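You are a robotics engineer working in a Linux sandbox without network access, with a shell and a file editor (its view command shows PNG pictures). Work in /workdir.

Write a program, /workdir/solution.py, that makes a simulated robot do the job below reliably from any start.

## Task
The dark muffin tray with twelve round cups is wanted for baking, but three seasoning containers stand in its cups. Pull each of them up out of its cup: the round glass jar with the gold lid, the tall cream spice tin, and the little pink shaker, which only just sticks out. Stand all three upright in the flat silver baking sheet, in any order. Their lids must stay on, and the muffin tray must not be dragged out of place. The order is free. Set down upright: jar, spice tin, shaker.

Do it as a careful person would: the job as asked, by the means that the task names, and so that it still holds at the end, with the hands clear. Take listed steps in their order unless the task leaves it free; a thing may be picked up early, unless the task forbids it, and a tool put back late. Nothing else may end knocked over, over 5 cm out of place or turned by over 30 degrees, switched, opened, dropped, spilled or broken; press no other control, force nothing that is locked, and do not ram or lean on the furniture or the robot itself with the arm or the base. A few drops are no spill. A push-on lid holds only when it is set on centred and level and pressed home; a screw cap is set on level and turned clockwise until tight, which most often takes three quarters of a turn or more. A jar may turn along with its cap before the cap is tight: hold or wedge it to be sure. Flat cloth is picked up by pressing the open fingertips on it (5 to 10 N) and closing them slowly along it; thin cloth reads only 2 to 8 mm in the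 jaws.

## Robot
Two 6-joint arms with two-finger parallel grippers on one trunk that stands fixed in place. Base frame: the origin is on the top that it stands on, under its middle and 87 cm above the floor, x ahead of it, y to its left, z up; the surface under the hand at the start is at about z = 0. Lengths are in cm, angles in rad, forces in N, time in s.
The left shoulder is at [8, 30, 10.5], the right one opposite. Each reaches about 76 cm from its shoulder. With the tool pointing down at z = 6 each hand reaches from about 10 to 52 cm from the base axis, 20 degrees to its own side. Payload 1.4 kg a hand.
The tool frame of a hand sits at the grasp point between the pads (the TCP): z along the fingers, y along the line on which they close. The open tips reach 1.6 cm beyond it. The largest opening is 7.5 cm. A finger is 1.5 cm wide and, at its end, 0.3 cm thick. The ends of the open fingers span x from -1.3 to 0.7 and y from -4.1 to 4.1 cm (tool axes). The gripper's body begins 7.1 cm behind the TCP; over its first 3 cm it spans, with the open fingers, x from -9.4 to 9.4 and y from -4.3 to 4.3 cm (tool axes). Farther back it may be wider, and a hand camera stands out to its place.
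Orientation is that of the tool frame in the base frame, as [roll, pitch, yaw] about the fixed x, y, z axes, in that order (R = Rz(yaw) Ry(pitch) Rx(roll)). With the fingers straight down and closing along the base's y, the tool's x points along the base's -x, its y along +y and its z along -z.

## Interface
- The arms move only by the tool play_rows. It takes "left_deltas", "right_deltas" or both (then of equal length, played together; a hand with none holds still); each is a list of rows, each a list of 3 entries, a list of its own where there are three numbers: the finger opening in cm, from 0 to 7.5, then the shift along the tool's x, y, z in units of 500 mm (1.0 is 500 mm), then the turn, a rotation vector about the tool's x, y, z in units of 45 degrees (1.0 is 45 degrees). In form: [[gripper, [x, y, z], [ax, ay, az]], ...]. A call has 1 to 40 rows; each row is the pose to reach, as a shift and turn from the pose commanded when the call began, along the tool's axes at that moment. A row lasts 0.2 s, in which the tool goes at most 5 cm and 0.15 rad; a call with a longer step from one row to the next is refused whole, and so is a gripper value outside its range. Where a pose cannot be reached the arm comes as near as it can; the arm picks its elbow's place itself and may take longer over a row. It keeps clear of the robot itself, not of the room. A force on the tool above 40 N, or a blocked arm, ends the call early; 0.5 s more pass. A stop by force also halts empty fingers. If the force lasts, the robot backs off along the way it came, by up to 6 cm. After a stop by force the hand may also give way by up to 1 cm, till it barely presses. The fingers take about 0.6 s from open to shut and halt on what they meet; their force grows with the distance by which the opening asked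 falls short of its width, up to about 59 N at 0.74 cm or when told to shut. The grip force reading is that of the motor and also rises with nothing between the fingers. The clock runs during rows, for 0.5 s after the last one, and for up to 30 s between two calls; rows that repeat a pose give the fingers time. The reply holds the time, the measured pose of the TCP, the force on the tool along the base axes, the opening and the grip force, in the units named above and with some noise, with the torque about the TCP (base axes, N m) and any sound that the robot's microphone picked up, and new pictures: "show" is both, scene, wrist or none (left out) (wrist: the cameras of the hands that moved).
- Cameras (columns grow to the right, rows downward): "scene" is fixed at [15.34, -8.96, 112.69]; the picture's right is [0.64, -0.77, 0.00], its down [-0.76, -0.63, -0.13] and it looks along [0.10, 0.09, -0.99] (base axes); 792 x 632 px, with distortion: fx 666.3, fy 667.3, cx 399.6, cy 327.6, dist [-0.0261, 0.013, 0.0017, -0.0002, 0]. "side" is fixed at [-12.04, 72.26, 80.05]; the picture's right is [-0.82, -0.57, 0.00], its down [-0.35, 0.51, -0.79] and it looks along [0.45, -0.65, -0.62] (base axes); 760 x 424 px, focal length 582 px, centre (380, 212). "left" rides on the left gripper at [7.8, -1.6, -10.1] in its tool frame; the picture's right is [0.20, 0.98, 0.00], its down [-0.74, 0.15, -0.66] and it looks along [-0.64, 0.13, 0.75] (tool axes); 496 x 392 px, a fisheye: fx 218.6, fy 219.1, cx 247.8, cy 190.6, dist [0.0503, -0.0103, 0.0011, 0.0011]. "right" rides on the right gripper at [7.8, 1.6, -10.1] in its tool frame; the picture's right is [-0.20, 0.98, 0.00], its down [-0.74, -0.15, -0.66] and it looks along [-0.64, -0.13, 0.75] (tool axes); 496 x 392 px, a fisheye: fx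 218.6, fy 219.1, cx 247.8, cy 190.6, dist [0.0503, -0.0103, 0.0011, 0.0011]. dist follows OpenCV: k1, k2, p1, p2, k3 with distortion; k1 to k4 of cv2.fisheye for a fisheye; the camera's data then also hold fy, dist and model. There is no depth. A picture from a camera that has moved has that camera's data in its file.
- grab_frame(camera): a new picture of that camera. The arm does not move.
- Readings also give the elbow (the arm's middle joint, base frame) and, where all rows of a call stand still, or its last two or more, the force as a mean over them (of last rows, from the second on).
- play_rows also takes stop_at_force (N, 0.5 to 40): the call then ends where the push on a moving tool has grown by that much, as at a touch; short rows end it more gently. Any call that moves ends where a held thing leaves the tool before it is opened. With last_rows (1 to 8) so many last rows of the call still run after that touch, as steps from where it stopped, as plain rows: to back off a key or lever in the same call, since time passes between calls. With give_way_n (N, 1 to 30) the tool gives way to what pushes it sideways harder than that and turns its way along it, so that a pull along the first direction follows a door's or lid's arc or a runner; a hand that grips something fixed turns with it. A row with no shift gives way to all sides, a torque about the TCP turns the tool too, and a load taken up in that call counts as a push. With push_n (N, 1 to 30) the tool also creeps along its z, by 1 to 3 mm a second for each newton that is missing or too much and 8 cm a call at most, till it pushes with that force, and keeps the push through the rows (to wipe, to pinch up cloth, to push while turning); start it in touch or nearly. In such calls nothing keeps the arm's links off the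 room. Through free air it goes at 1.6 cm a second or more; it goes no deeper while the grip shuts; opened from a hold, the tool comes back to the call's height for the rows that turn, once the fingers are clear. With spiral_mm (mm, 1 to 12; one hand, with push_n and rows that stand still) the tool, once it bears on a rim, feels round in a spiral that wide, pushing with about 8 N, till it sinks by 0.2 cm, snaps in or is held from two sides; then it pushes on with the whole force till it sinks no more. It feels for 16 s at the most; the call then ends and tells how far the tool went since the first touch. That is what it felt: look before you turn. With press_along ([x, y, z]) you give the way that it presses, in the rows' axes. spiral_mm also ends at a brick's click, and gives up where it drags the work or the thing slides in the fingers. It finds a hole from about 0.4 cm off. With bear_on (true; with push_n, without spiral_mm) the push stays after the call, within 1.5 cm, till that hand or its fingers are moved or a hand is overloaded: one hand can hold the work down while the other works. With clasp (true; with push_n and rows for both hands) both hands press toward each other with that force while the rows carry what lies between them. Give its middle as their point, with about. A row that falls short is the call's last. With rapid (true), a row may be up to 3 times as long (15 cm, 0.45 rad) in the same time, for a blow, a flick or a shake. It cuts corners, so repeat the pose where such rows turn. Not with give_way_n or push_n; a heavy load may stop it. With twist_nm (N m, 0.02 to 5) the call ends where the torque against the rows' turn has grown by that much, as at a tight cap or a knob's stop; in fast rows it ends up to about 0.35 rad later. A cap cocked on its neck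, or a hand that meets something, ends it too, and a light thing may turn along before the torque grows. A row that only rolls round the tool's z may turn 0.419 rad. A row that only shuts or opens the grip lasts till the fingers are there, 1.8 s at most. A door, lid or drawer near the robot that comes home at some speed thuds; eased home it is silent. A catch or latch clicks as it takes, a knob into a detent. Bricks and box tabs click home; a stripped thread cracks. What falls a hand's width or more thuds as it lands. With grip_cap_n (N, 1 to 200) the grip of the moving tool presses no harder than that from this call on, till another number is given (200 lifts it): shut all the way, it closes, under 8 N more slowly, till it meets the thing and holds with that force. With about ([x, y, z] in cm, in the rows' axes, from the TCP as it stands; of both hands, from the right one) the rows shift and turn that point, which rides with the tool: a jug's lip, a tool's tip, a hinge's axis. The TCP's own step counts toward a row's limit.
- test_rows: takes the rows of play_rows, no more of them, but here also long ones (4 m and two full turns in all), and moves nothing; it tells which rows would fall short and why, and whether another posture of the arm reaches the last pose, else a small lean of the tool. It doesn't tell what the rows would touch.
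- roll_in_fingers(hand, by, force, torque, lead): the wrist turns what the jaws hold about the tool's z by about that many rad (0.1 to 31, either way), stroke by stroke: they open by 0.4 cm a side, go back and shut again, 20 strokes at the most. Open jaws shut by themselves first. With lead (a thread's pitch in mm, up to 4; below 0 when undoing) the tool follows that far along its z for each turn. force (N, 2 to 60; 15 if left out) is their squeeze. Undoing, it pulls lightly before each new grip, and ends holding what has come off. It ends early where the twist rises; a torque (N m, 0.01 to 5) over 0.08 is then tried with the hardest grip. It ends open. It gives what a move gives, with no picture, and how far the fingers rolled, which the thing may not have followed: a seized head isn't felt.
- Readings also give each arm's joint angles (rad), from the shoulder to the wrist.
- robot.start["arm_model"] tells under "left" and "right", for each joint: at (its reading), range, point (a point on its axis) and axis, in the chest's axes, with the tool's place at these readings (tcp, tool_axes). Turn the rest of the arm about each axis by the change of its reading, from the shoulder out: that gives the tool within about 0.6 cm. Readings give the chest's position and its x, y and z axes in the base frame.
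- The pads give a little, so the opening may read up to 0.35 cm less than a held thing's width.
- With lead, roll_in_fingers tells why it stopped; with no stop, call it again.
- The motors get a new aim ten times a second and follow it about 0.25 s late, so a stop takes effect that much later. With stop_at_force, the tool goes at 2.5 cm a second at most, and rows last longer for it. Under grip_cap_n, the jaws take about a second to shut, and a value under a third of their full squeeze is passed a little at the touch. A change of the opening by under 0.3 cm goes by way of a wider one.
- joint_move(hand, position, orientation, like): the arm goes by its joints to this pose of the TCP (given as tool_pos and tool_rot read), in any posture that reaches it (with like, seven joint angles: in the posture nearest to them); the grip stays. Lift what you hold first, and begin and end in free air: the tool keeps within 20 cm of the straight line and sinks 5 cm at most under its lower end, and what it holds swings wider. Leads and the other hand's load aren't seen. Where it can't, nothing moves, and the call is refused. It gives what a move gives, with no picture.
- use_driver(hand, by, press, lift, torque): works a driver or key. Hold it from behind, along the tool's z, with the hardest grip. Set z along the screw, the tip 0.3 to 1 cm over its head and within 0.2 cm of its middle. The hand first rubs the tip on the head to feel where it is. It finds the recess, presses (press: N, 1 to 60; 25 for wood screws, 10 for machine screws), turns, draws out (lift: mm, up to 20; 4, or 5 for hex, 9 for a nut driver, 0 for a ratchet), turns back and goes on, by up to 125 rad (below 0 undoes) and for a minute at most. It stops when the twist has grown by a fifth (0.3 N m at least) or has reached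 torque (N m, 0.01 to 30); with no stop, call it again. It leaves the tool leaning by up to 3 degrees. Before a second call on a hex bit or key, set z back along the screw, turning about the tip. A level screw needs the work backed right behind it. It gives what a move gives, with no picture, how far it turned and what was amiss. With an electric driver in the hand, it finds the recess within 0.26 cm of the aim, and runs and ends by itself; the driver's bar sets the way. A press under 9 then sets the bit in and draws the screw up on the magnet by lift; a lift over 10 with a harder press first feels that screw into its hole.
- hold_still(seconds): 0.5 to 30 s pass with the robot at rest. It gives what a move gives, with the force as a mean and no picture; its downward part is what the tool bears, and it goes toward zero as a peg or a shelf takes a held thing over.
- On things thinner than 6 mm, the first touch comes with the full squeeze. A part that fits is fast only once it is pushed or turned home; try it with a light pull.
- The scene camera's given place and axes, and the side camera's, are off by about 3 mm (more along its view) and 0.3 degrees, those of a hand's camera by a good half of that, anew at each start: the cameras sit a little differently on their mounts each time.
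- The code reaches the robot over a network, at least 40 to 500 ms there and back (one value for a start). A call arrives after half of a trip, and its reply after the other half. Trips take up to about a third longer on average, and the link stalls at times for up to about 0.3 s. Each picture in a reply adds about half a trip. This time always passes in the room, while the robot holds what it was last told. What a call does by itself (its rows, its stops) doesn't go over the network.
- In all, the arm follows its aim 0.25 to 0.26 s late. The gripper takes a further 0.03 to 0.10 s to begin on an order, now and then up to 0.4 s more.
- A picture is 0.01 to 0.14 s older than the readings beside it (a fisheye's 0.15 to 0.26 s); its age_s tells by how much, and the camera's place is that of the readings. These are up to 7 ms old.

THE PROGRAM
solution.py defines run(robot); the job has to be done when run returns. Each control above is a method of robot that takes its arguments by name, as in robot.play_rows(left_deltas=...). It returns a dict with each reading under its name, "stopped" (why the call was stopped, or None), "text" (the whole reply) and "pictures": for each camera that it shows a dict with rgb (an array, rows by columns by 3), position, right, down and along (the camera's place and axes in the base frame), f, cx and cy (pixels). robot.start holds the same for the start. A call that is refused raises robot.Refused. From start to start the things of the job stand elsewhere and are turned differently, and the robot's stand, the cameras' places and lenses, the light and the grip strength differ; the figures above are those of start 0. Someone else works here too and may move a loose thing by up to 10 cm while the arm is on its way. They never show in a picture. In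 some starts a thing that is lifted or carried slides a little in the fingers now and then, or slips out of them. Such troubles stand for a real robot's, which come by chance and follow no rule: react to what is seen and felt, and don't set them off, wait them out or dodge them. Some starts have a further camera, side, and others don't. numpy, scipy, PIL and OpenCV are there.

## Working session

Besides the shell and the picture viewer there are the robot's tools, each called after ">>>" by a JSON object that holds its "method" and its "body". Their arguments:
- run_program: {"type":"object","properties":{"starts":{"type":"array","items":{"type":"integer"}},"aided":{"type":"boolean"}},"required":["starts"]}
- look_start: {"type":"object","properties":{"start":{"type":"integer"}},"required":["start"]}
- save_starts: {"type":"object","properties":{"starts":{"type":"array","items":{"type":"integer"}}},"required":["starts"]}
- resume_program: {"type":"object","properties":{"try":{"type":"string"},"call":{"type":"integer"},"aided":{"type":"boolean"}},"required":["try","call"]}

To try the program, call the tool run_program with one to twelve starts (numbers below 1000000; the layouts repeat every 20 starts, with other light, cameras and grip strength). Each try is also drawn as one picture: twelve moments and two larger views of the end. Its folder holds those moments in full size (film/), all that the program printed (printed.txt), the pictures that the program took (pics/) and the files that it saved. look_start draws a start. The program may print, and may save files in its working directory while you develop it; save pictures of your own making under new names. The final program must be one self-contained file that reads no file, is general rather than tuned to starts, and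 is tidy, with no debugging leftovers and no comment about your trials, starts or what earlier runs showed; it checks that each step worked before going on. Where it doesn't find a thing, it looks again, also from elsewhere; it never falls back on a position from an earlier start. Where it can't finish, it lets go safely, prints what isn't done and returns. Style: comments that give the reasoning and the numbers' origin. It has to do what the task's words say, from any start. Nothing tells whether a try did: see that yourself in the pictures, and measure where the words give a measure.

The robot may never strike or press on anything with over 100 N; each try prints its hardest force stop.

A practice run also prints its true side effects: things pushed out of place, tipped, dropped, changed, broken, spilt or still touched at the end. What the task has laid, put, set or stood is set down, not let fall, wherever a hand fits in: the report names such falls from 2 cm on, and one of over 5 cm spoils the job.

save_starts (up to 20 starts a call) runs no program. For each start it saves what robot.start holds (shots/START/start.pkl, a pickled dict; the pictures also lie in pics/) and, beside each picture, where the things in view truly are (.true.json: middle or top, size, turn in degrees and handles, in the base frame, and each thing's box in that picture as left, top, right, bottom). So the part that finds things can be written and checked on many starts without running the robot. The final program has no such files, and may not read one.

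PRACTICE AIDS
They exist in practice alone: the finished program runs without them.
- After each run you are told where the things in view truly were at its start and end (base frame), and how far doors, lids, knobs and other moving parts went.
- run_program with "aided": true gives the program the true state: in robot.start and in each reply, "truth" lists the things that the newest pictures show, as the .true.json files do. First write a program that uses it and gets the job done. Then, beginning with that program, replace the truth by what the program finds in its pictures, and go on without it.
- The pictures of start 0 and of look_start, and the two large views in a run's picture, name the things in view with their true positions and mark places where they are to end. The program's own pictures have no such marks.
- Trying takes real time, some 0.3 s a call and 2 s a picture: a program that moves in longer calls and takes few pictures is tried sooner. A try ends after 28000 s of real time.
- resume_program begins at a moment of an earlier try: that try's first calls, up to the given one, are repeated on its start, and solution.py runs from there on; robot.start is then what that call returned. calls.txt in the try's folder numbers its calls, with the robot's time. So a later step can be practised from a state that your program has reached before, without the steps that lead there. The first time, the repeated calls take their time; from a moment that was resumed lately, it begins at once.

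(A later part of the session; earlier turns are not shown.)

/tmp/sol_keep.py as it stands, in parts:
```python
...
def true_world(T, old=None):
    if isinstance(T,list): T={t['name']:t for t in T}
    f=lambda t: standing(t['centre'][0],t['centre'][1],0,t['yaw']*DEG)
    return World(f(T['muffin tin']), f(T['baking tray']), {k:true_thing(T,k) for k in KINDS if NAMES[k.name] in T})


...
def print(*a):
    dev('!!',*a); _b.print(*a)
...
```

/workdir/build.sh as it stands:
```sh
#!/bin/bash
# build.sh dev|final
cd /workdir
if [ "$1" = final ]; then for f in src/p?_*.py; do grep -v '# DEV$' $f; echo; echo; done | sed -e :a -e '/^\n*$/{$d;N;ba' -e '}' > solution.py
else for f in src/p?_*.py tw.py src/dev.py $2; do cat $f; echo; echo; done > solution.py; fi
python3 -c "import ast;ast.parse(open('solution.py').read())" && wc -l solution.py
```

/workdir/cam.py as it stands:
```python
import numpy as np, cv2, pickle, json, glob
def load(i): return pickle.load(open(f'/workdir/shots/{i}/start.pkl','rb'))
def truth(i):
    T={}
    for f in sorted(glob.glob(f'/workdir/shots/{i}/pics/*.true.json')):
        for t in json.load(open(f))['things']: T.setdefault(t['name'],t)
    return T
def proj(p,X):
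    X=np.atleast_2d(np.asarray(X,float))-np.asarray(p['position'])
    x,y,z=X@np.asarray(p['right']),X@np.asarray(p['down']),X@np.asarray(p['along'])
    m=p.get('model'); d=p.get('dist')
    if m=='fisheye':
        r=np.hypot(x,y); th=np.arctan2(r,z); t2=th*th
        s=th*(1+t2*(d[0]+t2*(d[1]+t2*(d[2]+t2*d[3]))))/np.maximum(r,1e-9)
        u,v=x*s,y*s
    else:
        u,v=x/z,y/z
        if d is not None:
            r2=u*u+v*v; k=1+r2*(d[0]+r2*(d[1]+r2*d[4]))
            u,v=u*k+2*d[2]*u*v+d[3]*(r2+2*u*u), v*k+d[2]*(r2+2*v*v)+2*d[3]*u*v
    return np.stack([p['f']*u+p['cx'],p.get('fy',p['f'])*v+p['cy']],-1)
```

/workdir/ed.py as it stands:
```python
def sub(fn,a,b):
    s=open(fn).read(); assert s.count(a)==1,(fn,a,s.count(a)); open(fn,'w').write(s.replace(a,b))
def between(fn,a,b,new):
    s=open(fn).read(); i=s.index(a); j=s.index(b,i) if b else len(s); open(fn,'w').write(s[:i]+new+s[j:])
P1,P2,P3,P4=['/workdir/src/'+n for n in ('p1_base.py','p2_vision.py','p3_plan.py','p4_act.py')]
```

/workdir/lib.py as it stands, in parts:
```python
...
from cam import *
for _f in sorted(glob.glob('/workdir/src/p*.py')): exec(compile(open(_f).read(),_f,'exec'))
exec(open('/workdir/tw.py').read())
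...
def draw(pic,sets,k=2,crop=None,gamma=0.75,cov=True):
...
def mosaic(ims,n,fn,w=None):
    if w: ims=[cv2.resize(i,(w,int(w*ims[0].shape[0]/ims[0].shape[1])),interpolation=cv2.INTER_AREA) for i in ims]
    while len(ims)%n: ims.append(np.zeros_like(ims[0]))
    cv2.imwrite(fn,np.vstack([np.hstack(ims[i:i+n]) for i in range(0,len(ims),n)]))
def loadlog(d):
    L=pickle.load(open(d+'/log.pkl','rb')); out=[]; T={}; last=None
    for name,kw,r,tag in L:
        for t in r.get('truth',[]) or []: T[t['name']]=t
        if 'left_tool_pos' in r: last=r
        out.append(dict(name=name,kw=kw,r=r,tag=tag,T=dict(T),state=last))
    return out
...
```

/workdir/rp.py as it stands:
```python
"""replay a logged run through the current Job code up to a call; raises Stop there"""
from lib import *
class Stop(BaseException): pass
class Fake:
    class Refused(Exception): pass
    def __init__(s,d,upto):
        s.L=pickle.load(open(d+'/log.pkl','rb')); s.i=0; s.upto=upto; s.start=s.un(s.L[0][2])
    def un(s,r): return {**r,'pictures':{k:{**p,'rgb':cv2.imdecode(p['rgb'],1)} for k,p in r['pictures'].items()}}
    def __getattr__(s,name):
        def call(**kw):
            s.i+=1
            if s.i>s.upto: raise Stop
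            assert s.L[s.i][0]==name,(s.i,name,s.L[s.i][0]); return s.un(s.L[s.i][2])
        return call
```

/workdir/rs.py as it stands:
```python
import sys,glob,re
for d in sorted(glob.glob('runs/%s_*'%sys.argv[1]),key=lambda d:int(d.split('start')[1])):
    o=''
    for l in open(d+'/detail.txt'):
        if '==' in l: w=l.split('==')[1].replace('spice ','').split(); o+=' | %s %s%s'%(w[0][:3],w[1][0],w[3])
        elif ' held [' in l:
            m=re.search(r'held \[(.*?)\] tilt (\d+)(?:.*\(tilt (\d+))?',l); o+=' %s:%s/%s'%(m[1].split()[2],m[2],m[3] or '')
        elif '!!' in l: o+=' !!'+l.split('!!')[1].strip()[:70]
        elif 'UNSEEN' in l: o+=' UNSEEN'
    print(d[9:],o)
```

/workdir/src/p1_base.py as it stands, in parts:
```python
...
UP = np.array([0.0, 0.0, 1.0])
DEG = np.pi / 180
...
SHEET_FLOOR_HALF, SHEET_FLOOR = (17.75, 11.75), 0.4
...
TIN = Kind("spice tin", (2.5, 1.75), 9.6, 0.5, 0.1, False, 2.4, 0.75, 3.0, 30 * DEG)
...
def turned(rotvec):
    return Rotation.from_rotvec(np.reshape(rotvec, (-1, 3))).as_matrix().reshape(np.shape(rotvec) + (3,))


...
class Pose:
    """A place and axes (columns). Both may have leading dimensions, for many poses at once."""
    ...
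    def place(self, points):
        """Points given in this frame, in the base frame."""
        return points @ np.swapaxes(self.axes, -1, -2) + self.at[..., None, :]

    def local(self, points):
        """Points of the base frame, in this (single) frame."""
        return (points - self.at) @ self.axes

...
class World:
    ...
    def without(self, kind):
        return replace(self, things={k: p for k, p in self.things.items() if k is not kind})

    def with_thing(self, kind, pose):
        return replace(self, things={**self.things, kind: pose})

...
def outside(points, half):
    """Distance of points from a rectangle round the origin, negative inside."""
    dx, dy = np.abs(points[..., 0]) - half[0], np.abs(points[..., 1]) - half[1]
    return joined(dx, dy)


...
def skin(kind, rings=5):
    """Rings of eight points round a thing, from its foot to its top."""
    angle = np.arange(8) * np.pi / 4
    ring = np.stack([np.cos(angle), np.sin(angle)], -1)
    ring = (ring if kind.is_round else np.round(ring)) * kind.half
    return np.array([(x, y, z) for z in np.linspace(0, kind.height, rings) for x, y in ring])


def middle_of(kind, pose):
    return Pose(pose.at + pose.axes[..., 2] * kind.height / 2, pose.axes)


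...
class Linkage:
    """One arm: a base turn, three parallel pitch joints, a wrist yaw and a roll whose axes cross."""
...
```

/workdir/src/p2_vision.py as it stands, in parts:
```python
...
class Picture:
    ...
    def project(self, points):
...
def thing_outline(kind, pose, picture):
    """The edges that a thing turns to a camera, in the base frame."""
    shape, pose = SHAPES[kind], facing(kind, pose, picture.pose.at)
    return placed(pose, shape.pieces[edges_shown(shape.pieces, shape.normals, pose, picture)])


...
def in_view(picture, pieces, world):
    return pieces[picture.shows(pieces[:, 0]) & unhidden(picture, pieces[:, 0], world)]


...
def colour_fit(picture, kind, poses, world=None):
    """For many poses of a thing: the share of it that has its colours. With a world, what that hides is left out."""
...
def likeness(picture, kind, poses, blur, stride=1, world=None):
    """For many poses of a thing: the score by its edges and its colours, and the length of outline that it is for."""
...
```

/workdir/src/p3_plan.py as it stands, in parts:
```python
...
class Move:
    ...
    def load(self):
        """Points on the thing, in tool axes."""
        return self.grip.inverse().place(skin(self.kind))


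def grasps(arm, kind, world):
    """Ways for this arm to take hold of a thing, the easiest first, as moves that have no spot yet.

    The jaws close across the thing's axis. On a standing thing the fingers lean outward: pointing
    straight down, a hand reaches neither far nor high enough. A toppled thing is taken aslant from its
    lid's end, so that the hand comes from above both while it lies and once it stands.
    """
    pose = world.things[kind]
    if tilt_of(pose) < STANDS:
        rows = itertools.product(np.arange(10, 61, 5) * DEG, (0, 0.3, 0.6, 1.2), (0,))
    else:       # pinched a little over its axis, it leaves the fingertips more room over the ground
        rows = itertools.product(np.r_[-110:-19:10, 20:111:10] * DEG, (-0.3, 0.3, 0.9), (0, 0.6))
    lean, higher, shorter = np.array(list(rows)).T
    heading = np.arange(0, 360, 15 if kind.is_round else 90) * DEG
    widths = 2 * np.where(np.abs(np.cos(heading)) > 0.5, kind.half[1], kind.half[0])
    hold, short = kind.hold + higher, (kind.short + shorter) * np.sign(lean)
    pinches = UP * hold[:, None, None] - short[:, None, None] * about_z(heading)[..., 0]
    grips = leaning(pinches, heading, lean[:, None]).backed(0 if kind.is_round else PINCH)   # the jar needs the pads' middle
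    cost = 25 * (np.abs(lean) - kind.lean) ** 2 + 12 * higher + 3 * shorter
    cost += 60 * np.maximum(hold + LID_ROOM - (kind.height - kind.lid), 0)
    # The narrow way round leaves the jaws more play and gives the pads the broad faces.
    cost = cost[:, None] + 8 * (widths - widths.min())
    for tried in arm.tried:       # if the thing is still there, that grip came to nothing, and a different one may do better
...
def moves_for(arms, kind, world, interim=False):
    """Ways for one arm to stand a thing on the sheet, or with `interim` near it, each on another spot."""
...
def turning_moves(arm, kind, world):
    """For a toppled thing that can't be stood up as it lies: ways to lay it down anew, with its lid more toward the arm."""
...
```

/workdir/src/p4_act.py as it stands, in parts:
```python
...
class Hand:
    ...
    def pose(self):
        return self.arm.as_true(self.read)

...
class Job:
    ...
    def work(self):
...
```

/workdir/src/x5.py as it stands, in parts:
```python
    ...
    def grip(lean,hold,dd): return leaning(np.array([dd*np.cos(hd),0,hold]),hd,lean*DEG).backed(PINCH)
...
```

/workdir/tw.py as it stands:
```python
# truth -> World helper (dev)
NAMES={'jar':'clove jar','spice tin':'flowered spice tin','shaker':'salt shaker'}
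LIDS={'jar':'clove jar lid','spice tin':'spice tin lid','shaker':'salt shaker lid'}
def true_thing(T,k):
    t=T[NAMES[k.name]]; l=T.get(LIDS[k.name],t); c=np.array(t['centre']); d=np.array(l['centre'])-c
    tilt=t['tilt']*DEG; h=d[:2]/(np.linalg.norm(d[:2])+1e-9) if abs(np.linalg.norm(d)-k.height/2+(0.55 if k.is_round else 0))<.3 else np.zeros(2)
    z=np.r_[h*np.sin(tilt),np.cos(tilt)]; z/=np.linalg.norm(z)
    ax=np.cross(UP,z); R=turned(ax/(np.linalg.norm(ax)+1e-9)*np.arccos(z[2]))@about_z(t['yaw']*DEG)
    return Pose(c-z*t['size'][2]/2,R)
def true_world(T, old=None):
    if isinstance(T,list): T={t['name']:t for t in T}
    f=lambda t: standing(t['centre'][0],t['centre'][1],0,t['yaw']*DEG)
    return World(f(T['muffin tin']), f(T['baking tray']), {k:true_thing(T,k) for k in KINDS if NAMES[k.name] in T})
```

```bash
cd /workdir; export OMP_NUM_THREADS=1; cat > /tmp/e5.py <<'EOF'
import sys; sys.path.insert(0,'/workdir')
from ed import *
sub(P3,'''        rows = itertools.product(np.arange(10, 61, 5) * DEG, (0, 0.3, 0.6, 1.2), (0,))
    else:       # pinched a little over its axis, it leaves the fingertips more room over the ground
        rows = itertools.product(np.r_[-110:-19:10, 20:111:10] * DEG, (-0.3, 0.3, 0.9), (0, 0.6))
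''','''        rows = itertools.product(np.arange(10, 61, 5) * DEG, (0, 0.3, 0.6, 1.2), (0,))
    else:
        # It is pinched nearer its middle, lest it swing; and a little over its axis leaves the fingertips more room.
        least = max(kind.height / 3 - kind.hold, 0) - 0.3
        rows = itertools.product(np.r_[-110:-19:10, 20:111:10] * DEG, least + np.arange(0, 2.5, 0.6), (0, 0.6))
''')
EOF
python3 /tmp/e5.py; time python3 t_top.py
cat > /tmp/r3.py <<'EOF'
import sys; sys.path.insert(0,'/workdir')
from lib import *
L=loadlog('runs/034_start161'); w=true_world(L[-1]['T']); print(w.things[TIN].at,np.round(w.things[TIN].axes,2))
s=L[0]['r']
p=Pose(np.array([41.8,-14,4.0]),turned((0,69*DEG,0)))
w=w.with_thing(TIN,p); print(middle_of(TIN,p).at)
for h in('left','right'):
    a=Linkage(h,s); g=grasps(a,TIN,w); print(h,[(round(m.cost),m.width,np.round(m.grip.at,1)) for m in g]); print(len(turning_moves(a,TIN,w)),len(moves_for([a],TIN,w,True)))
EOF
python3 /tmp/r3.py
```

```text
 0 jar90 D(6.5) | jar81 D(4.7) | spi89 t(2.9)D | spi89 D(2.9) | sha72 t(1.4)D | sha109 t(1.4)D
 1 jar89 t(4.7)iD | jar90 t(4.7)D | spi60 i(2.9)D | spi89 D(2.9) | sha91 D(2.0) | sha98 t(1.4)D
 2 jar90 t(5.3)D | jar96 D(4.7) | spi88 t(2.9)tD | spi89 D(2.9) | sha61 D(2.0) | sha89 t(1.4)D
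 3 jar65 D(4.7) | jar90 t(4.7)D | spi73 i(2.9)D | spi89 t(2.9)D | sha84 X | sha89 D(2.0)
 4 jar66 D(4.7) | jar57 D(4.7) | spi90 D(2.9) | spi64 D(2.9) | sha70 D(1.4) | sha89 D(2.0)
 5 jar86 D(4.7) | jar69 D(4.7) | spi67 t(2.9)D | spi89 D(2.9) | sha90 t(1.4)D | sha73 D(1.4)
 6 jar63 D(4.7) | jar89 t(4.7)D | spi61 D(2.9) | spi90 X | sha77 t(2.0)D | sha65 D(1.4)
 7 jar90 D(4.7) | jar77 D(6.5) | spi90 t(2.9)tD | spi90 t(2.9)D | sha89 t(1.4)D | sha89 t(1.4)D
 8 jar63 D(4.7) | jar74 D(4.7) | spi89 D(5.3) | spi90 t(2.9)D | sha89 t(1.4)iD | sha90 t(1.4)D
 9 jar89 D(4.7) | jar96 D(5.9) | spi89 D(2.9) | spi75 D(2.9) | sha75 D(1.4) | sha92 D(2.0)
10 jar81 D(4.7) | jar61 D(4.7) | spi73 t(2.9)D | spi109 X | sha93 t(1.4)D | sha89 D(1.4)
11 jar75 D(4.7) | jar90 t(4.7)D | spi90 t(4.1)tD | spi84 t(2.9)D | sha94 t(1.4)D | sha75 t(1.4)D
12 jar83 D(4.7) | jar90 D(4.7) | spi81 D(2.9) | spi89 t(2.9)D | sha89 D(2.0) | sha90 D(3.8)
13 jar64 D(4.7) | jar90 t(4.7)D | spi90 t(2.9)D | spi98 D(2.9) | sha132 t(1.4)D | sha100 t(1.4)D
14 jar73 D(4.7) | jar100 D(4.7) | spi89 t(2.9)tiD | spi64 i(4.1)D | sha86 t(1.4)tD | sha89 D(2.0)
15 jar76 t(4.7)D | jar78 D(4.7) | spi89 D(4.1) | spi90 D(2.9) | sha94 t(1.4)D | sha89 D(1.4)
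16 jar89 D(4.7) | jar81 D(4.7) | spi90 D(2.9) | spi90 t(2.9)D | sha131 t(1.4)D | sha102 t(1.4)D
17 jar78 D(4.7) | jar81 D(4.7) | spi76 X | spi86 X | sha76 t(2.0)tD | sha90 t(1.4)D
18 jar90 D(4.7) | jar90 D(4.7) | spi75 D(2.9) | spi89 D(2.9) | sha78 D(2.0) | sha100 D(3.8)
19 jar89 t(4.7)D | jar89 D(4.7) | spi63 D(2.9) | spi89 t(2.9)tD | sha60 t(1.4)D | sha90 D(2.0)
direct, via, none, stuck later
[[31  9  0  0]
 [18 18  4  0]
 [17 22  1  0]]
[ 41.52439858 -14.           4.04380835] [[-0.34 -0.    0.94]
 [ 0.   -1.    0.  ]
 [ 0.94  0.    0.34]]
[ 46.28118605 -14.           5.72016616]
left []
0 0
right [(27, np.float64(3.5), array([-1.6,  0. ,  3.1])), (29, np.float64(3.5), array([-2.2,  0. ,  3.1])), (33, np.float64(3.5), array([-1.6,  0. ,  2.9])), (35, np.float64(3.5), array([-1.6,  0. ,  3.7])), (35, np.float64(3.5), array([-2.2,  0. ,  2.9])), (41, np.float64(3.5), array([-1.6,  0. ,  3.5])), (42, np.float64(3.5), array([-2.2,  0. ,  3.5])), (44, np.float64(3.5), array([-1.6,  0. ,  2.7])), (45, np.float64(3.5), array([-2.2,  0. ,  2.7])), (48, np.float64(3.5), array([-1.6,  0. ,  4.1])), (50, np.float64(3.5), array([-2.2,  0. ,  4.1])), (51, np.float64(3.5), array([-1.6,  0. ,  3.3])), (53, np.float64(3.5), array([-2.2,  0. ,  3.3])), (55, np.float64(3.5), array([-1.6,  0. ,  4.7])), (55, np.float64(3.5), array([-1.6,  0. ,  2.6])), (57, np.float64(3.5), array([-2.2,  0. ,  4.7])), (57, np.float64(3.5), array([-2.2,  0. ,  2.6])), (58, np.float64(3.5), array([-1.6,  0. ,  3.9])), (60, np.float64(3.5), array([-2.2,  0. ,  3.9])), (62, np.float64(3.5), array([-1.6,  0. ,  5.3])), (62, np.float64(3.5), array([-1.6,  0. ,  3.2])), (64, np.float64(3.5), array([-2.2,  0. ,  5.3])), (64, np.float64(3.5), array([-2.2,  0. ,  3.2])), (65, np.float64(3.5), array([-1.6,  0. ,  4.5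])), (67, np.float64(3.5), array([-2.2,  0. ,  4.5])), (70, np.float64(3.5), array([-1.6,  0. ,  3.8])), (71, np.float64(3.5), array([-2.2,  0. ,  3.8])), (72, np.float64(3.5), array([-1.6,  0. ,  5.1])), (74, np.float64(3.5), array([-2.2,  0. ,  5.1])), (77, np.float64(3.5), array([-1.6,  0. ,  4.4])), (79, np.float64(3.5), array([-2.2,  0. ,  4.4])), (84, np.float64(3.5), array([-1.6,  0. ,  5. ])), (86, np.float64(3.5), array([-2.2,  0. ,  5. ]))]
3 0
real	3m17.105s
user	6m7.192s
sys	0m13.043s
```

```bash
cd /workdir; export OMP_NUM_THREADS=1; python3 - <<'EOF'
from ed import *
sub(P3,'''        least = max(kind.height / 3 - kind.hold, 0) - 0.3
        rows = itertools.product(np.r_[-110:-19:10, 20:111:10] * DEG, least + np.arange(0, 2.5, 0.6), (0, 0.6))
''','''        along = max(kind.height / 3 - kind.hold, 0) + np.arange(-0.3, kind.height / 4, 0.6)
        rows = itertools.product(np.r_[-110:-19:10, 20:111:10] * DEG, along, (0, 0.6))
''')
EOF
cat > src/x10.py <<'EOF'
# experiment: the side camera stands in for the scene camera
class _Swap:
    def __init__(s,r):
        s._r=r; s.Refused=r.Refused; p=dict(r.start['pictures']); p['scene']=p.pop('side'); s.start={**r.start,'pictures':p}
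    def grab_frame(s,camera):
        if camera!='scene': return s._r.grab_frame(camera=camera)
        r=s._r.grab_frame(camera='side'); return {**r,'pictures':{'scene':r['pictures']['side']}}
    def __getattr__(s,n): return getattr(s._r,n)
_begin=dev_begin
def dev_begin(robot): return _begin(_Swap(robot))
EOF
./build.sh dev src/x10.py; rm -rf keep/src_034; cp -r src keep/src_034
```

```text
1882 solution.py
```

>>> {"method": "run_program", "body": {"starts": [100,109,114,137,138,22,103,135], "aided": true}}

```text
start 100: the program ran to its end; ended at 407 s after 120 calls; force stops 0; side effects: none; picture: runs/035_start100/film.png
truly, at the start (base frame, cm): clove jar middle [21.8, -13.1, 7.9], turned 180.0 degrees; baking sheet top [39.0, 28.7, 0.4], turned 30.0 degrees; flowered spice tin middle [38.3, -21.1, 7.5], turned -180.0 degrees; salt shaker middle [30.0, -5.1, 2.5], turned 180.0 degrees; spice tin lid middle [38.3, -21.1, 12.4], turned -180.0 degrees; baking tray middle [39.0, 28.7, 0.9], turned 30.0 degrees; muffin tin middle [30.0, -17.1, 1.6], turned -90.0 degrees; clove jar lid middle [22.0, -13.1, 12.4], turned 180.0 degrees; salt shaker lid middle [30.0, -5.1, 4.9], turned 180.0 degrees
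truly, at the end (base frame, cm): clove jar middle [38.1, 22.5, 5.3], turned -116.0 degrees; baking sheet top [39.0, 28.7, 0.4], turned 30.0 degrees; flowered spice tin middle [31.5, 17.0, 5.0], turned -132.0 degrees; salt shaker middle [26.9, 27.2, 2.5], turned -126.0 degrees; salt shaker lid middle [26.9, 27.2, 4.9], turned -126.0 degrees

start 109: the program ran to its end; ended at 340 s after 113 calls; force stops 0; side effects: none; picture: runs/035_start109/film.png
truly, at the start (base frame, cm): clove jar middle [41.9, 11.0, 7.9], turned 0.0 degrees; baking sheet top [33.5, -32.2, 0.4], turned 2.0 degrees; flowered spice tin middle [25.4, 19.0, 7.5], turned 0.0 degrees; salt shaker middle [33.7, 3.0, 2.5], turned 0.0 degrees; baking tray middle [33.5, -32.2, 0.9], turned 2.0 degrees; spice tin lid middle [25.4, 19.0, 12.4], turned 0.0 degrees; clove jar lid middle [41.7, 11.0, 12.4], turned 0.0 degrees; muffin tin middle [33.7, 15.0, 1.6], turned 90.0 degrees; salt shaker lid middle [33.7, 3.0, 4.9], turned 0.0 degrees
truly, at the end (base frame, cm): clove jar middle [34.4, -34.2, 5.3], turned -84.0 degrees; baking sheet top [33.5, -32.2, 0.4], turned 2.0 degrees; flowered spice tin middle [21.2, -26.7, 5.0], turned -76.0 degrees; salt shaker middle [23.1, -35.1, 2.5], turned -75.0 degrees; salt shaker lid middle [23.1, -35.1, 4.9], turned -75.0 degrees; spice tin lid middle [21.2, -26.7, 9.8], turned -76.0 degrees; clove jar lid middle [34.4, -34.2, 9.8], turned -84.0 degrees; baking tray middle [33.5, -32.2, 0.9], turned 2.0 degrees

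start 114: the program ran to its end; ended at 372 s after 121 calls; force stops 0; side effects: none; picture: runs/035_start114/film.png
truly, at the start (base frame, cm): clove jar middle [25.5, -11.0, 7.9], turned 180.0 degrees; baking sheet top [38.5, 30.2, 0.4], turned -36.0 degrees; flowered spice tin middle [42.0, -19.0, 7.5], turned -180.0 degrees; salt shaker middle [33.7, -3.0, 2.5], turned 180.0 degrees; spice tin lid middle [42.0, -19.0, 12.4], turned -180.0 degrees; baking tray middle [38.5, 30.2, 0.9], turned -36.0 degrees; muffin tin middle [33.7, -15.0, 1.6], turned -90.0 degrees; clove jar lid middle [25.7, -11.0, 12.4], turned 180.0 degrees; salt shaker lid middle [33.7, -3.0, 4.9], turned 180.0 degrees
truly, at the end (base frame, cm): clove jar middle [37.3, 31.4, 5.3], turned -119.0 degrees; baking sheet top [38.5, 30.2, 0.4], turned -36.0 degrees; flowered spice tin middle [41.8, 20.1, 5.0], turned -126.0 degrees; salt shaker middle [26.7, 32.6, 2.5], turned -112.0 degrees; salt shaker lid middle [26.7, 32.6, 4.9], turned -112.0 degrees; clove jar lid middle [37.3, 31.4, 9.8], turned -119.0 degrees

start 137: the program ran to its end; ended at 354 s after 118 calls; force stops 0; side effects: none; picture: runs/035_start137/film.png
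truly, at the start (base frame, cm): clove jar middle [38.7, 11.0, 7.9], turned 0.0 degrees; baking sheet top [36.8, -28.6, 0.4], turned 136.0 degrees; flowered spice tin middle [22.2, 19.0, 7.5], turned 0.0 degrees; salt shaker middle [30.5, 3.0, 2.5], turned 0.0 degrees; baking tray middle [36.8, -28.6, 0.9], turned 136.0 degrees; clove jar lid middle [38.5, 11.0, 12.4], turned 0.0 degrees; spice tin lid middle [22.2, 19.0, 12.4], turned 0.0 degrees; muffin tin middle [30.5, 15.0, 1.6], turned 90.0 degrees; salt shaker lid middle [30.5, 3.0, 4.9], turned 0.0 degrees
truly, at the end (base frame, cm): clove jar middle [39.0, -29.9, 5.3], turned -62.0 degrees; baking sheet top [36.8, -28.6, 0.4], turned 136.0 degrees; flowered spice tin middle [32.2, -17.9, 5.0], turned -63.0 degrees; salt shaker middle [25.1, -23.9, 2.5], turned -45.0 degrees; salt shaker lid middle [25.1, -23.9, 4.9], turned -45.0 degrees; clove jar lid middle [39.0, -29.9, 9.8], turned -62.0 degrees; baking tray middle [36.8, -28.6, 0.9], turned 136.0 degrees

start 138: the program ran to its end; ended at 339 s after 116 calls; force stops 0; side effects: none; picture: runs/035_start138/film.png
truly, at the start (base frame, cm): clove jar middle [29.1, -11.0, 7.9], turned 180.0 degrees; baking sheet top [38.7, 29.1, 0.4], turned 30.0 degrees; flowered spice tin middle [45.6, -19.0, 7.5], turned -180.0 degrees; salt shaker middle [37.3, -3.0, 2.5], turned 180.0 degrees; baking tray middle [38.7, 29.1, 0.9], turned 30.0 degrees; spice tin lid middle [45.6, -19.0, 12.4], turned -180.0 degrees; muffin tin middle [37.3, -15.0, 1.6], turned -90.0 degrees; clove jar lid middle [29.3, -11.0, 12.4], turned 180.0 degrees; salt shaker lid middle [37.3, -3.0, 4.9], turned 180.0 degrees
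truly, at the end (base frame, cm): clove jar middle [38.8, 26.1, 5.3], turned -129.0 degrees; baking sheet top [38.7, 29.1, 0.4], turned 30.0 degrees; flowered spice tin middle [28.7, 28.5, 5.0], turned -128.0 degrees; salt shaker middle [29.9, 18.2, 2.5], turned 137.0 degrees; spice tin lid middle [28.7, 28.5, 9.8], turned -128.0 degrees; clove jar lid middle [38.8, 26.1, 9.8], turned -129.0 degrees

start 22: the program ran to its end; ended at 286 s after 103 calls; force stops 0; side effects: none; picture: runs/035_start22/film.png
truly, at the start (base frame, cm): clove jar middle [44.0, 11.0, 7.9], turned 0.0 degrees; baking sheet top [30.9, -26.0, 0.4], turned -100.0 degrees; flowered spice tin middle [27.5, 19.0, 7.5], turned 0.0 degrees; salt shaker middle [35.8, 3.0, 2.5], turned 0.0 degrees; baking tray middle [30.9, -26.0, 0.9], turned -100.0 degrees; spice tin lid middle [27.5, 19.0, 12.4], turned 0.0 degrees; clove jar lid middle [43.8, 11.0, 12.4], turned 0.0 degrees; muffin tin middle [35.8, 15.0, 1.6], turned 90.0 degrees; salt shaker lid middle [35.8, 3.0, 4.9], turned 0.0 degrees
truly, at the end (base frame, cm): clove jar middle [33.4, -26.3, 5.3], turned -9.0 degrees; baking sheet top [30.9, -26.0, 0.4], turned -100.0 degrees; flowered spice tin middle [28.7, -14.9, 5.0], turned -64.0 degrees; salt shaker middle [37.8, -15.8, 2.5], turned 115.0 degrees; clove jar lid middle [33.4, -26.3, 9.8], turned -9.0 degrees; baking tray middle [30.9, -26.0, 0.9], turned -100.0 degrees

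start 103: the program ran to its end; ended at 344 s after 119 calls; force stops 0; side effects: none; picture: runs/035_start103/film.png
truly, at the start (base frame, cm): clove jar middle [16.8, -2.0, 7.9], turned 180.0 degrees; baking sheet top [33.9, 36.0, 0.4], turned 96.0 degrees; flowered spice tin middle [33.3, -10.0, 7.5], turned -180.0 degrees; salt shaker middle [25.0, 6.0, 2.5], turned 180.0 degrees; baking tray middle [33.9, 36.0, 0.9], turned 96.0 degrees; spice tin lid middle [33.3, -10.0, 12.4], turned -180.0 degrees; salt shaker lid middle [25.0, 6.0, 4.9], turned 180.0 degrees; muffin tin middle [25.0, -6.0, 1.6], turned -90.0 degrees; clove jar lid middle [17.0, -2.0, 12.4], turned 180.0 degrees
truly, at the end (base frame, cm): clove jar middle [29.2, 22.7, 5.3], turned -93.0 degrees; baking sheet top [33.9, 36.0, 0.4], turned 96.0 degrees; flowered spice tin middle [32.6, 32.5, 5.0], turned 152.0 degrees; salt shaker middle [36.5, 40.6, 2.5], turned -70.0 degrees; spice tin lid middle [32.6, 32.5, 9.8], turned 152.0 degrees; salt shaker lid middle [36.5, 40.6, 4.9], turned -70.0 degrees; baking tray middle [33.9, 36.0, 0.9], turned 96.0 degrees; clove jar lid middle [29.2, 22.7, 9.8], turned -93.0 degrees
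Trouble: the shaker is not where it was.

start 135: the program ran to its end; ended at 284 s after 102 calls; force stops 0; side effects: none; picture: runs/035_start135/film.png
truly, at the start (base frame, cm): clove jar middle [21.8, -24.9, 7.9], turned 180.0 degrees; baking sheet top [32.8, 20.8, 0.4], turned -117.0 degrees; flowered spice tin middle [38.3, -32.9, 7.5], turned -180.0 degrees; salt shaker middle [30.0, -16.9, 2.5], turned 180.0 degrees; spice tin lid middle [38.3, -32.9, 12.4], turned -180.0 degrees; salt shaker lid middle [30.0, -16.9, 4.9], turned 180.0 degrees; muffin tin middle [30.0, -28.9, 1.6], turned -90.0 degrees; baking tray middle [32.8, 20.8, 0.9], turned -117.0 degrees; clove jar lid middle [22.0, -24.9, 12.4], turned 180.0 degrees
truly, at the end (base frame, cm): clove jar middle [33.7, 21.9, 5.3], turned -147.0 degrees; baking sheet top [32.8, 20.8, 0.4], turned -117.0 degrees; flowered spice tin middle [28.3, 11.7, 5.0], turned -114.0 degrees; salt shaker middle [33.4, 4.5, 2.5], turned -113.0 degrees; muffin tin middle [30.0, -28.9, 1.6], turned -90.0 degrees; clove jar lid middle [33.7, 21.9, 9.8], turned -147.0 degrees
```

```bash
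cd /workdir; export OMP_NUM_THREADS=1; python3 rs.py 035 | cut -c1-220; grep -hE "quick|close|!!|==|thing|UNSEEN|FAILED" runs/035_start103/detail.txt | cut -c1-150; cat > t_marg.py <<'EOF'
from lib import *
for d in sorted(glob.glob('runs/%s_*'%sys.argv[1])):
    L=pickle.load(open(d+'/log.pkl','rb')); T={}
    for e in L:
        for t in e[2].get('truth',[]) or []: T[t['name']]=t
    w=true_world(T); print(d,[round(float(-outside(w.sheet.local(p.place(skin(k)[:8])),SHEET_FLOOR_HALF).max()),1) for k,p in w.things.items()])
EOF
python3 t_marg.py 035
```

```text
start22  | tin l30 3.3:0/0 3.1:0/0 3.:0/0 3.:1/0 3.1:2/0 | jar r40 5.:4/2 5.:3/1 4.7:6/1 4.7:6/0 4.7:6/0 4.7:5/0 4.9:1/0 | sha r19 2.6:2/0 2.6:1/0 2.6:0/1 2.6:0/1
start100  | jar l45 5.:2/2 5.:1/1 5.:1/2 4.8:5/1 4.7:6/1 5.:1/1 | sha l15 2.6:2/0 2.6:2/0 2.7:1/0 2.7:1/1 | tin r35 3.:0/0 3.:0/0 2.9:0/0 2.9:0/0 2.9:0/0 2.9:1/0
start103  | tin l30 3.1:1/0 3.2:0/0 3.2:1/0 3.2:0/0 3.3:1/0 3.2:0/0 3.2:0/0 | jar l40 4.9:2/2 4.9:1/1 4.9:1/1 4.9:0/0 4.7:4/1 4.7:6/0 4.9:2/0 | sha l14 !!Trouble: the shaker is not where it was. | sha l10 2.6:2/0 2.7:1/0
start109  | jar r41 4.9:3/1 4.9:3/0 4.7:7/0 4.6:6/0 4.7:5/0 4.6:5/1 4.9:0/1 | sha r15 2.4:2/0 2.5:1/0 2.5:0/1 2.4:1/1 | tin l34 3.3:1/0 3.2:0/0 3.:0/0 3.:0/1 3.:1/1 2.9:0/0
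start114  | jar l44 5.:2/2 5.:2/2 5.:2/2 4.9:1/1 4.8:3/0 4.8:2/0 4.8:2/0 4.8:4/0 | tin r40 3.1:1/1 3.1:1/0 3.1:0/1 3.1:1/1 3.:1/0 3.:1/0 | sha l14 2.5:2/0 2.5:1/0 2.6:1/1 2.6:1/1
start135  | tin r19 3.1:0/0 3.:0/0 3.1:0/0 3.1:0/0 3.2:1/0 3.2:0/0 3.2:1/0 | sha r19 2.4:1/0 2.5:1/0 2.6:2/0 | jar l39 5.2:2/2 5.2:2/1 5.2:2/1 5.2:1/1 5.2:1/0 5.2:0/0 5.2:0/0 5.:5/0 5.2:2/1
start137  | tin l25 3.2:1/0 3.1:2/0 3.1:2/0 3.1:2/1 3.1:3/1 3.3:4/1 | jar r46 5.:2/1 5.:1/0 5.:0/0 5.1:0/0 5.1:0/0 5.:0/0 5.1:0/0 5.1:1/0 | sha r25 2.5:1/0 2.6:1/0 2.6:0/0 2.6:0/1
start138  | jar l49 5.1:3/3 5.1:3/2 5.1:2/1 5.1:2/1 5.1:1/1 5.1:0/0 5.1:2/1 | tin r44 3.:1/0 3.:0/0 3.:0/0 2.9:0/0 2.8:1/0 2.9:1/0 2.8:1/0 2.9:2/0 | sha l15 2.5:2/0 2.5:0/2 2.6:0/2
  5 survey quick jar q 0.49 [16.4 -1.5  3. ] TRUE d[-0.  0. -0.] ang 2 (tilt 2)
  5 survey quick spice tin q 0.48 [33.  -9.5  3. ] TRUE d[ 0.  -0.   0.1] ang 0 (tilt 0)
  5 survey quick shaker q 0.22 [24.6  6.6  0.4] TRUE d[-0.1  0.1 -0. ] ang 0 (tilt 0)
 10 over   == spice tin left lean 30 w 3.5 
 14 pre    thing q 0.30 TRUE d[0.  0.  0.2] ang 0 (tilt 0)
 16 mid    thing q 0.31 TRUE d[-0.   0.   0.2] ang 0 (tilt 0)
 46 survey quick jar q 0.46 [16.3 -1.5  3.1] TRUE d[-0.   0.1  0. ] ang 1 (tilt 2)
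 46 survey quick spice tin q 0.42 [32.5 32.9  0.4] TRUE d[ 0.2 -0.1 -0. ] ang 0 (tilt 0)
 46 survey quick shaker q 0.23 [24.5  6.7  0.4] TRUE d[-0.2  0.1  0. ] ang 0 (tilt 0)
 46 survey == jar left lean 40 w 6.2 
 49 pre    thing q 0.49 TRUE d[ 0.   0.  -0.2] ang 1 (tilt 2)
 51 mid    thing q 0.44 TRUE d[ 0.   0.  -0.1] ang 1 (tilt 2)
 79 survey quick jar q 0.37 [28.8 23.2  0.4] TRUE d[-0.1  0.  -0. ] ang 0 (tilt 0)
 79 survey quick spice tin q 0.44 [32.5 32.9  0.4] TRUE d[ 0.2 -0.1 -0. ] ang 0 (tilt 0)
 79 survey quick shaker q 0.23 [24.5  6.7  0.4] TRUE d[-0.2  0.2  0. ] ang 0 (tilt 0)
 79 survey == shaker left lean 14 w 2.8 
 82 pre    thing q 0.01 TRUE d[0.1 0.2 0. ] ang 0 (tilt 0)
 82 pre    !! Trouble: the shaker is not where it was.
 86 survey quick jar q 0.38 [28.8 23.1  0.4] TRUE d[-0.1  0.  -0. ] ang 0 (tilt 0)
 86 survey quick spice tin q 0.42 [32.5 32.9  0.4] TRUE d[ 0.2 -0.1 -0. ] ang 0 (tilt 0)
 86 survey quick shaker q 0.24 [24.5  6.7  0.4] TRUE d[-0.2  0.2  0. ] ang 0 (tilt 0)
 88 survey close shaker q 0.48 [24.8  6.4  0.4] TRUE d[ 0.1 -0.  -0. ] ang 0 (tilt 0)
 88 survey == shaker left lean 10 w 2.8 
 91 pre    thing q 0.56 TRUE d[0.1 0.  0. ] ang 0 (tilt 0)
 93 mid    thing q 0.49 TRUE d[0.1 0.  0. ] ang 0 (tilt 0)
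118 survey quick jar q 0.37 [28.8 23.1  0.4] TRUE d[-0.1  0.  -0. ] ang 0 (tilt 0)
118 survey quick spice tin q 0.39 [32.5 32.9  0.4] TRUE d[ 0.2 -0.1 -0. ] ang 0 (tilt 0)
118 survey quick shaker q 0.41 [36.2 40.9  0.4] TRUE d[ 0.  -0.2  0. ] ang 0 (tilt 0)
runs/035_start100 [3.8, 2.5, 4.4]
runs/035_start103 [2.0, 7.0, 6.9]
runs/035_start109 [6.6, 3.0, 5.5]
runs/035_start114 [8.4, 3.0, 4.8]
runs/035_start135 [8.5, 5.0, 1.7]
runs/035_start137 [8.2, 4.1, 4.3]
runs/035_start138 [6.2, 4.7, 2.8]
runs/035_start22 [6.1, 4.1, 4.3]
```

```bash
cd /workdir; export OMP_NUM_THREADS=1; cat > /tmp/v3.py <<'EOF'
import sys; sys.path.insert(0,'/workdir')
from rp import *
import lib
f=Fake('runs/035_start103',82); job=Job(f); S={}; orig=lib.refine
def r(pictures,kind,guess,world,*a,**k):
    fit=orig(pictures,kind,guess,world,*a,**k); S.update(p=pictures,k=kind,fit=fit,w=world); return fit
lib.refine=r
class Stop2(BaseException): pass
def pr(*a): raise Stop
lib.print=pr
try: job.work()
except Stop: pass
k,fit,w=S['k'],S['fit'],S['w'].without(S['k']); ims=[]
for p in S['p']:
    print(likeness(p,k,fit.pose[None],0.6,world=w),colour_fit(p,k,fit.pose[None],w))
    im=draw(p,[(in_view(p,thing_outline(k,fit.pose,p),w),(0,0,255))],k=5); u,v=np.int32(p.project(fit.pose.at+UP*3)*5)
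    im=np.pad(im,((400,400),(400,400),(0,0))); ims.append(im[v+50:v+750,u+50:u+750])
mosaic(ims,2,'v/o3.png')
EOF
python3 /tmp/v3.py
```

```text
(array([-0.48971036]), array([1.19329949])) [0.]
(array([1.98787136]), array([194.52477269])) [0.99999986]
```

View /workdir/v/o3.png

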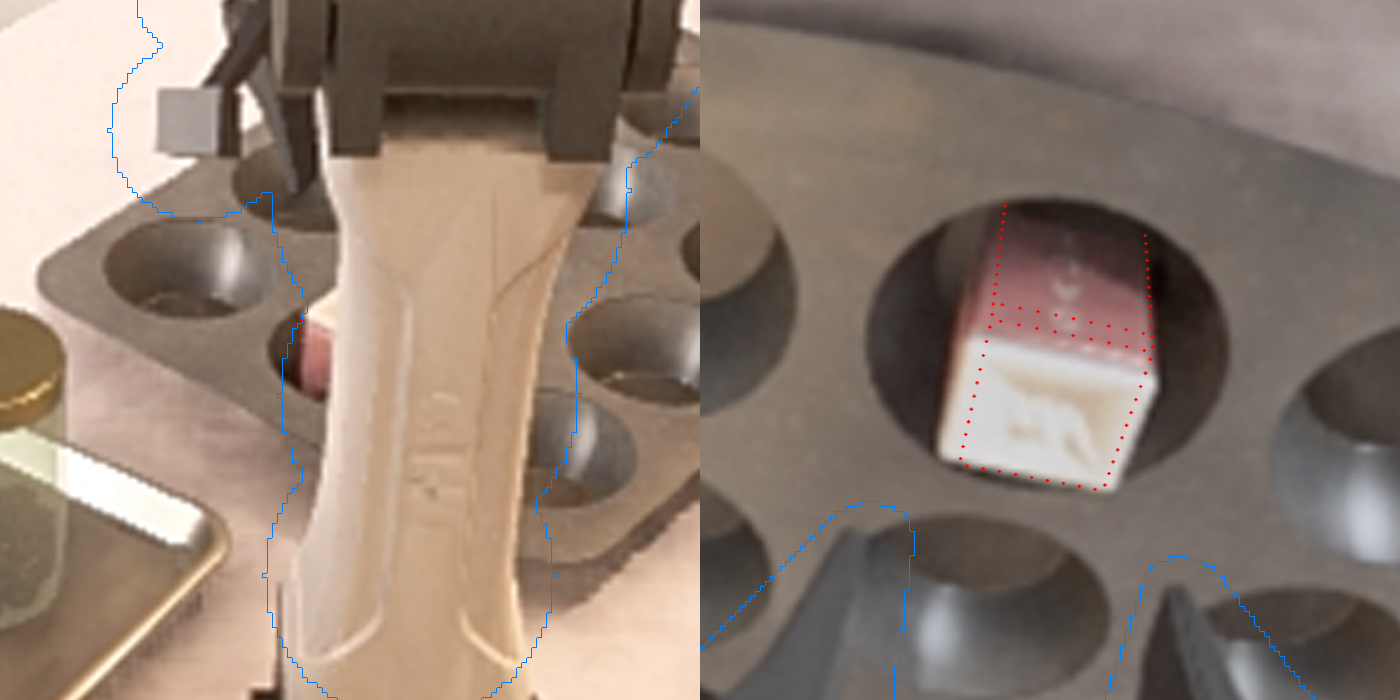

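```bash
cd /workdir; ./build.sh dev
```

```text
1870 solution.py
```

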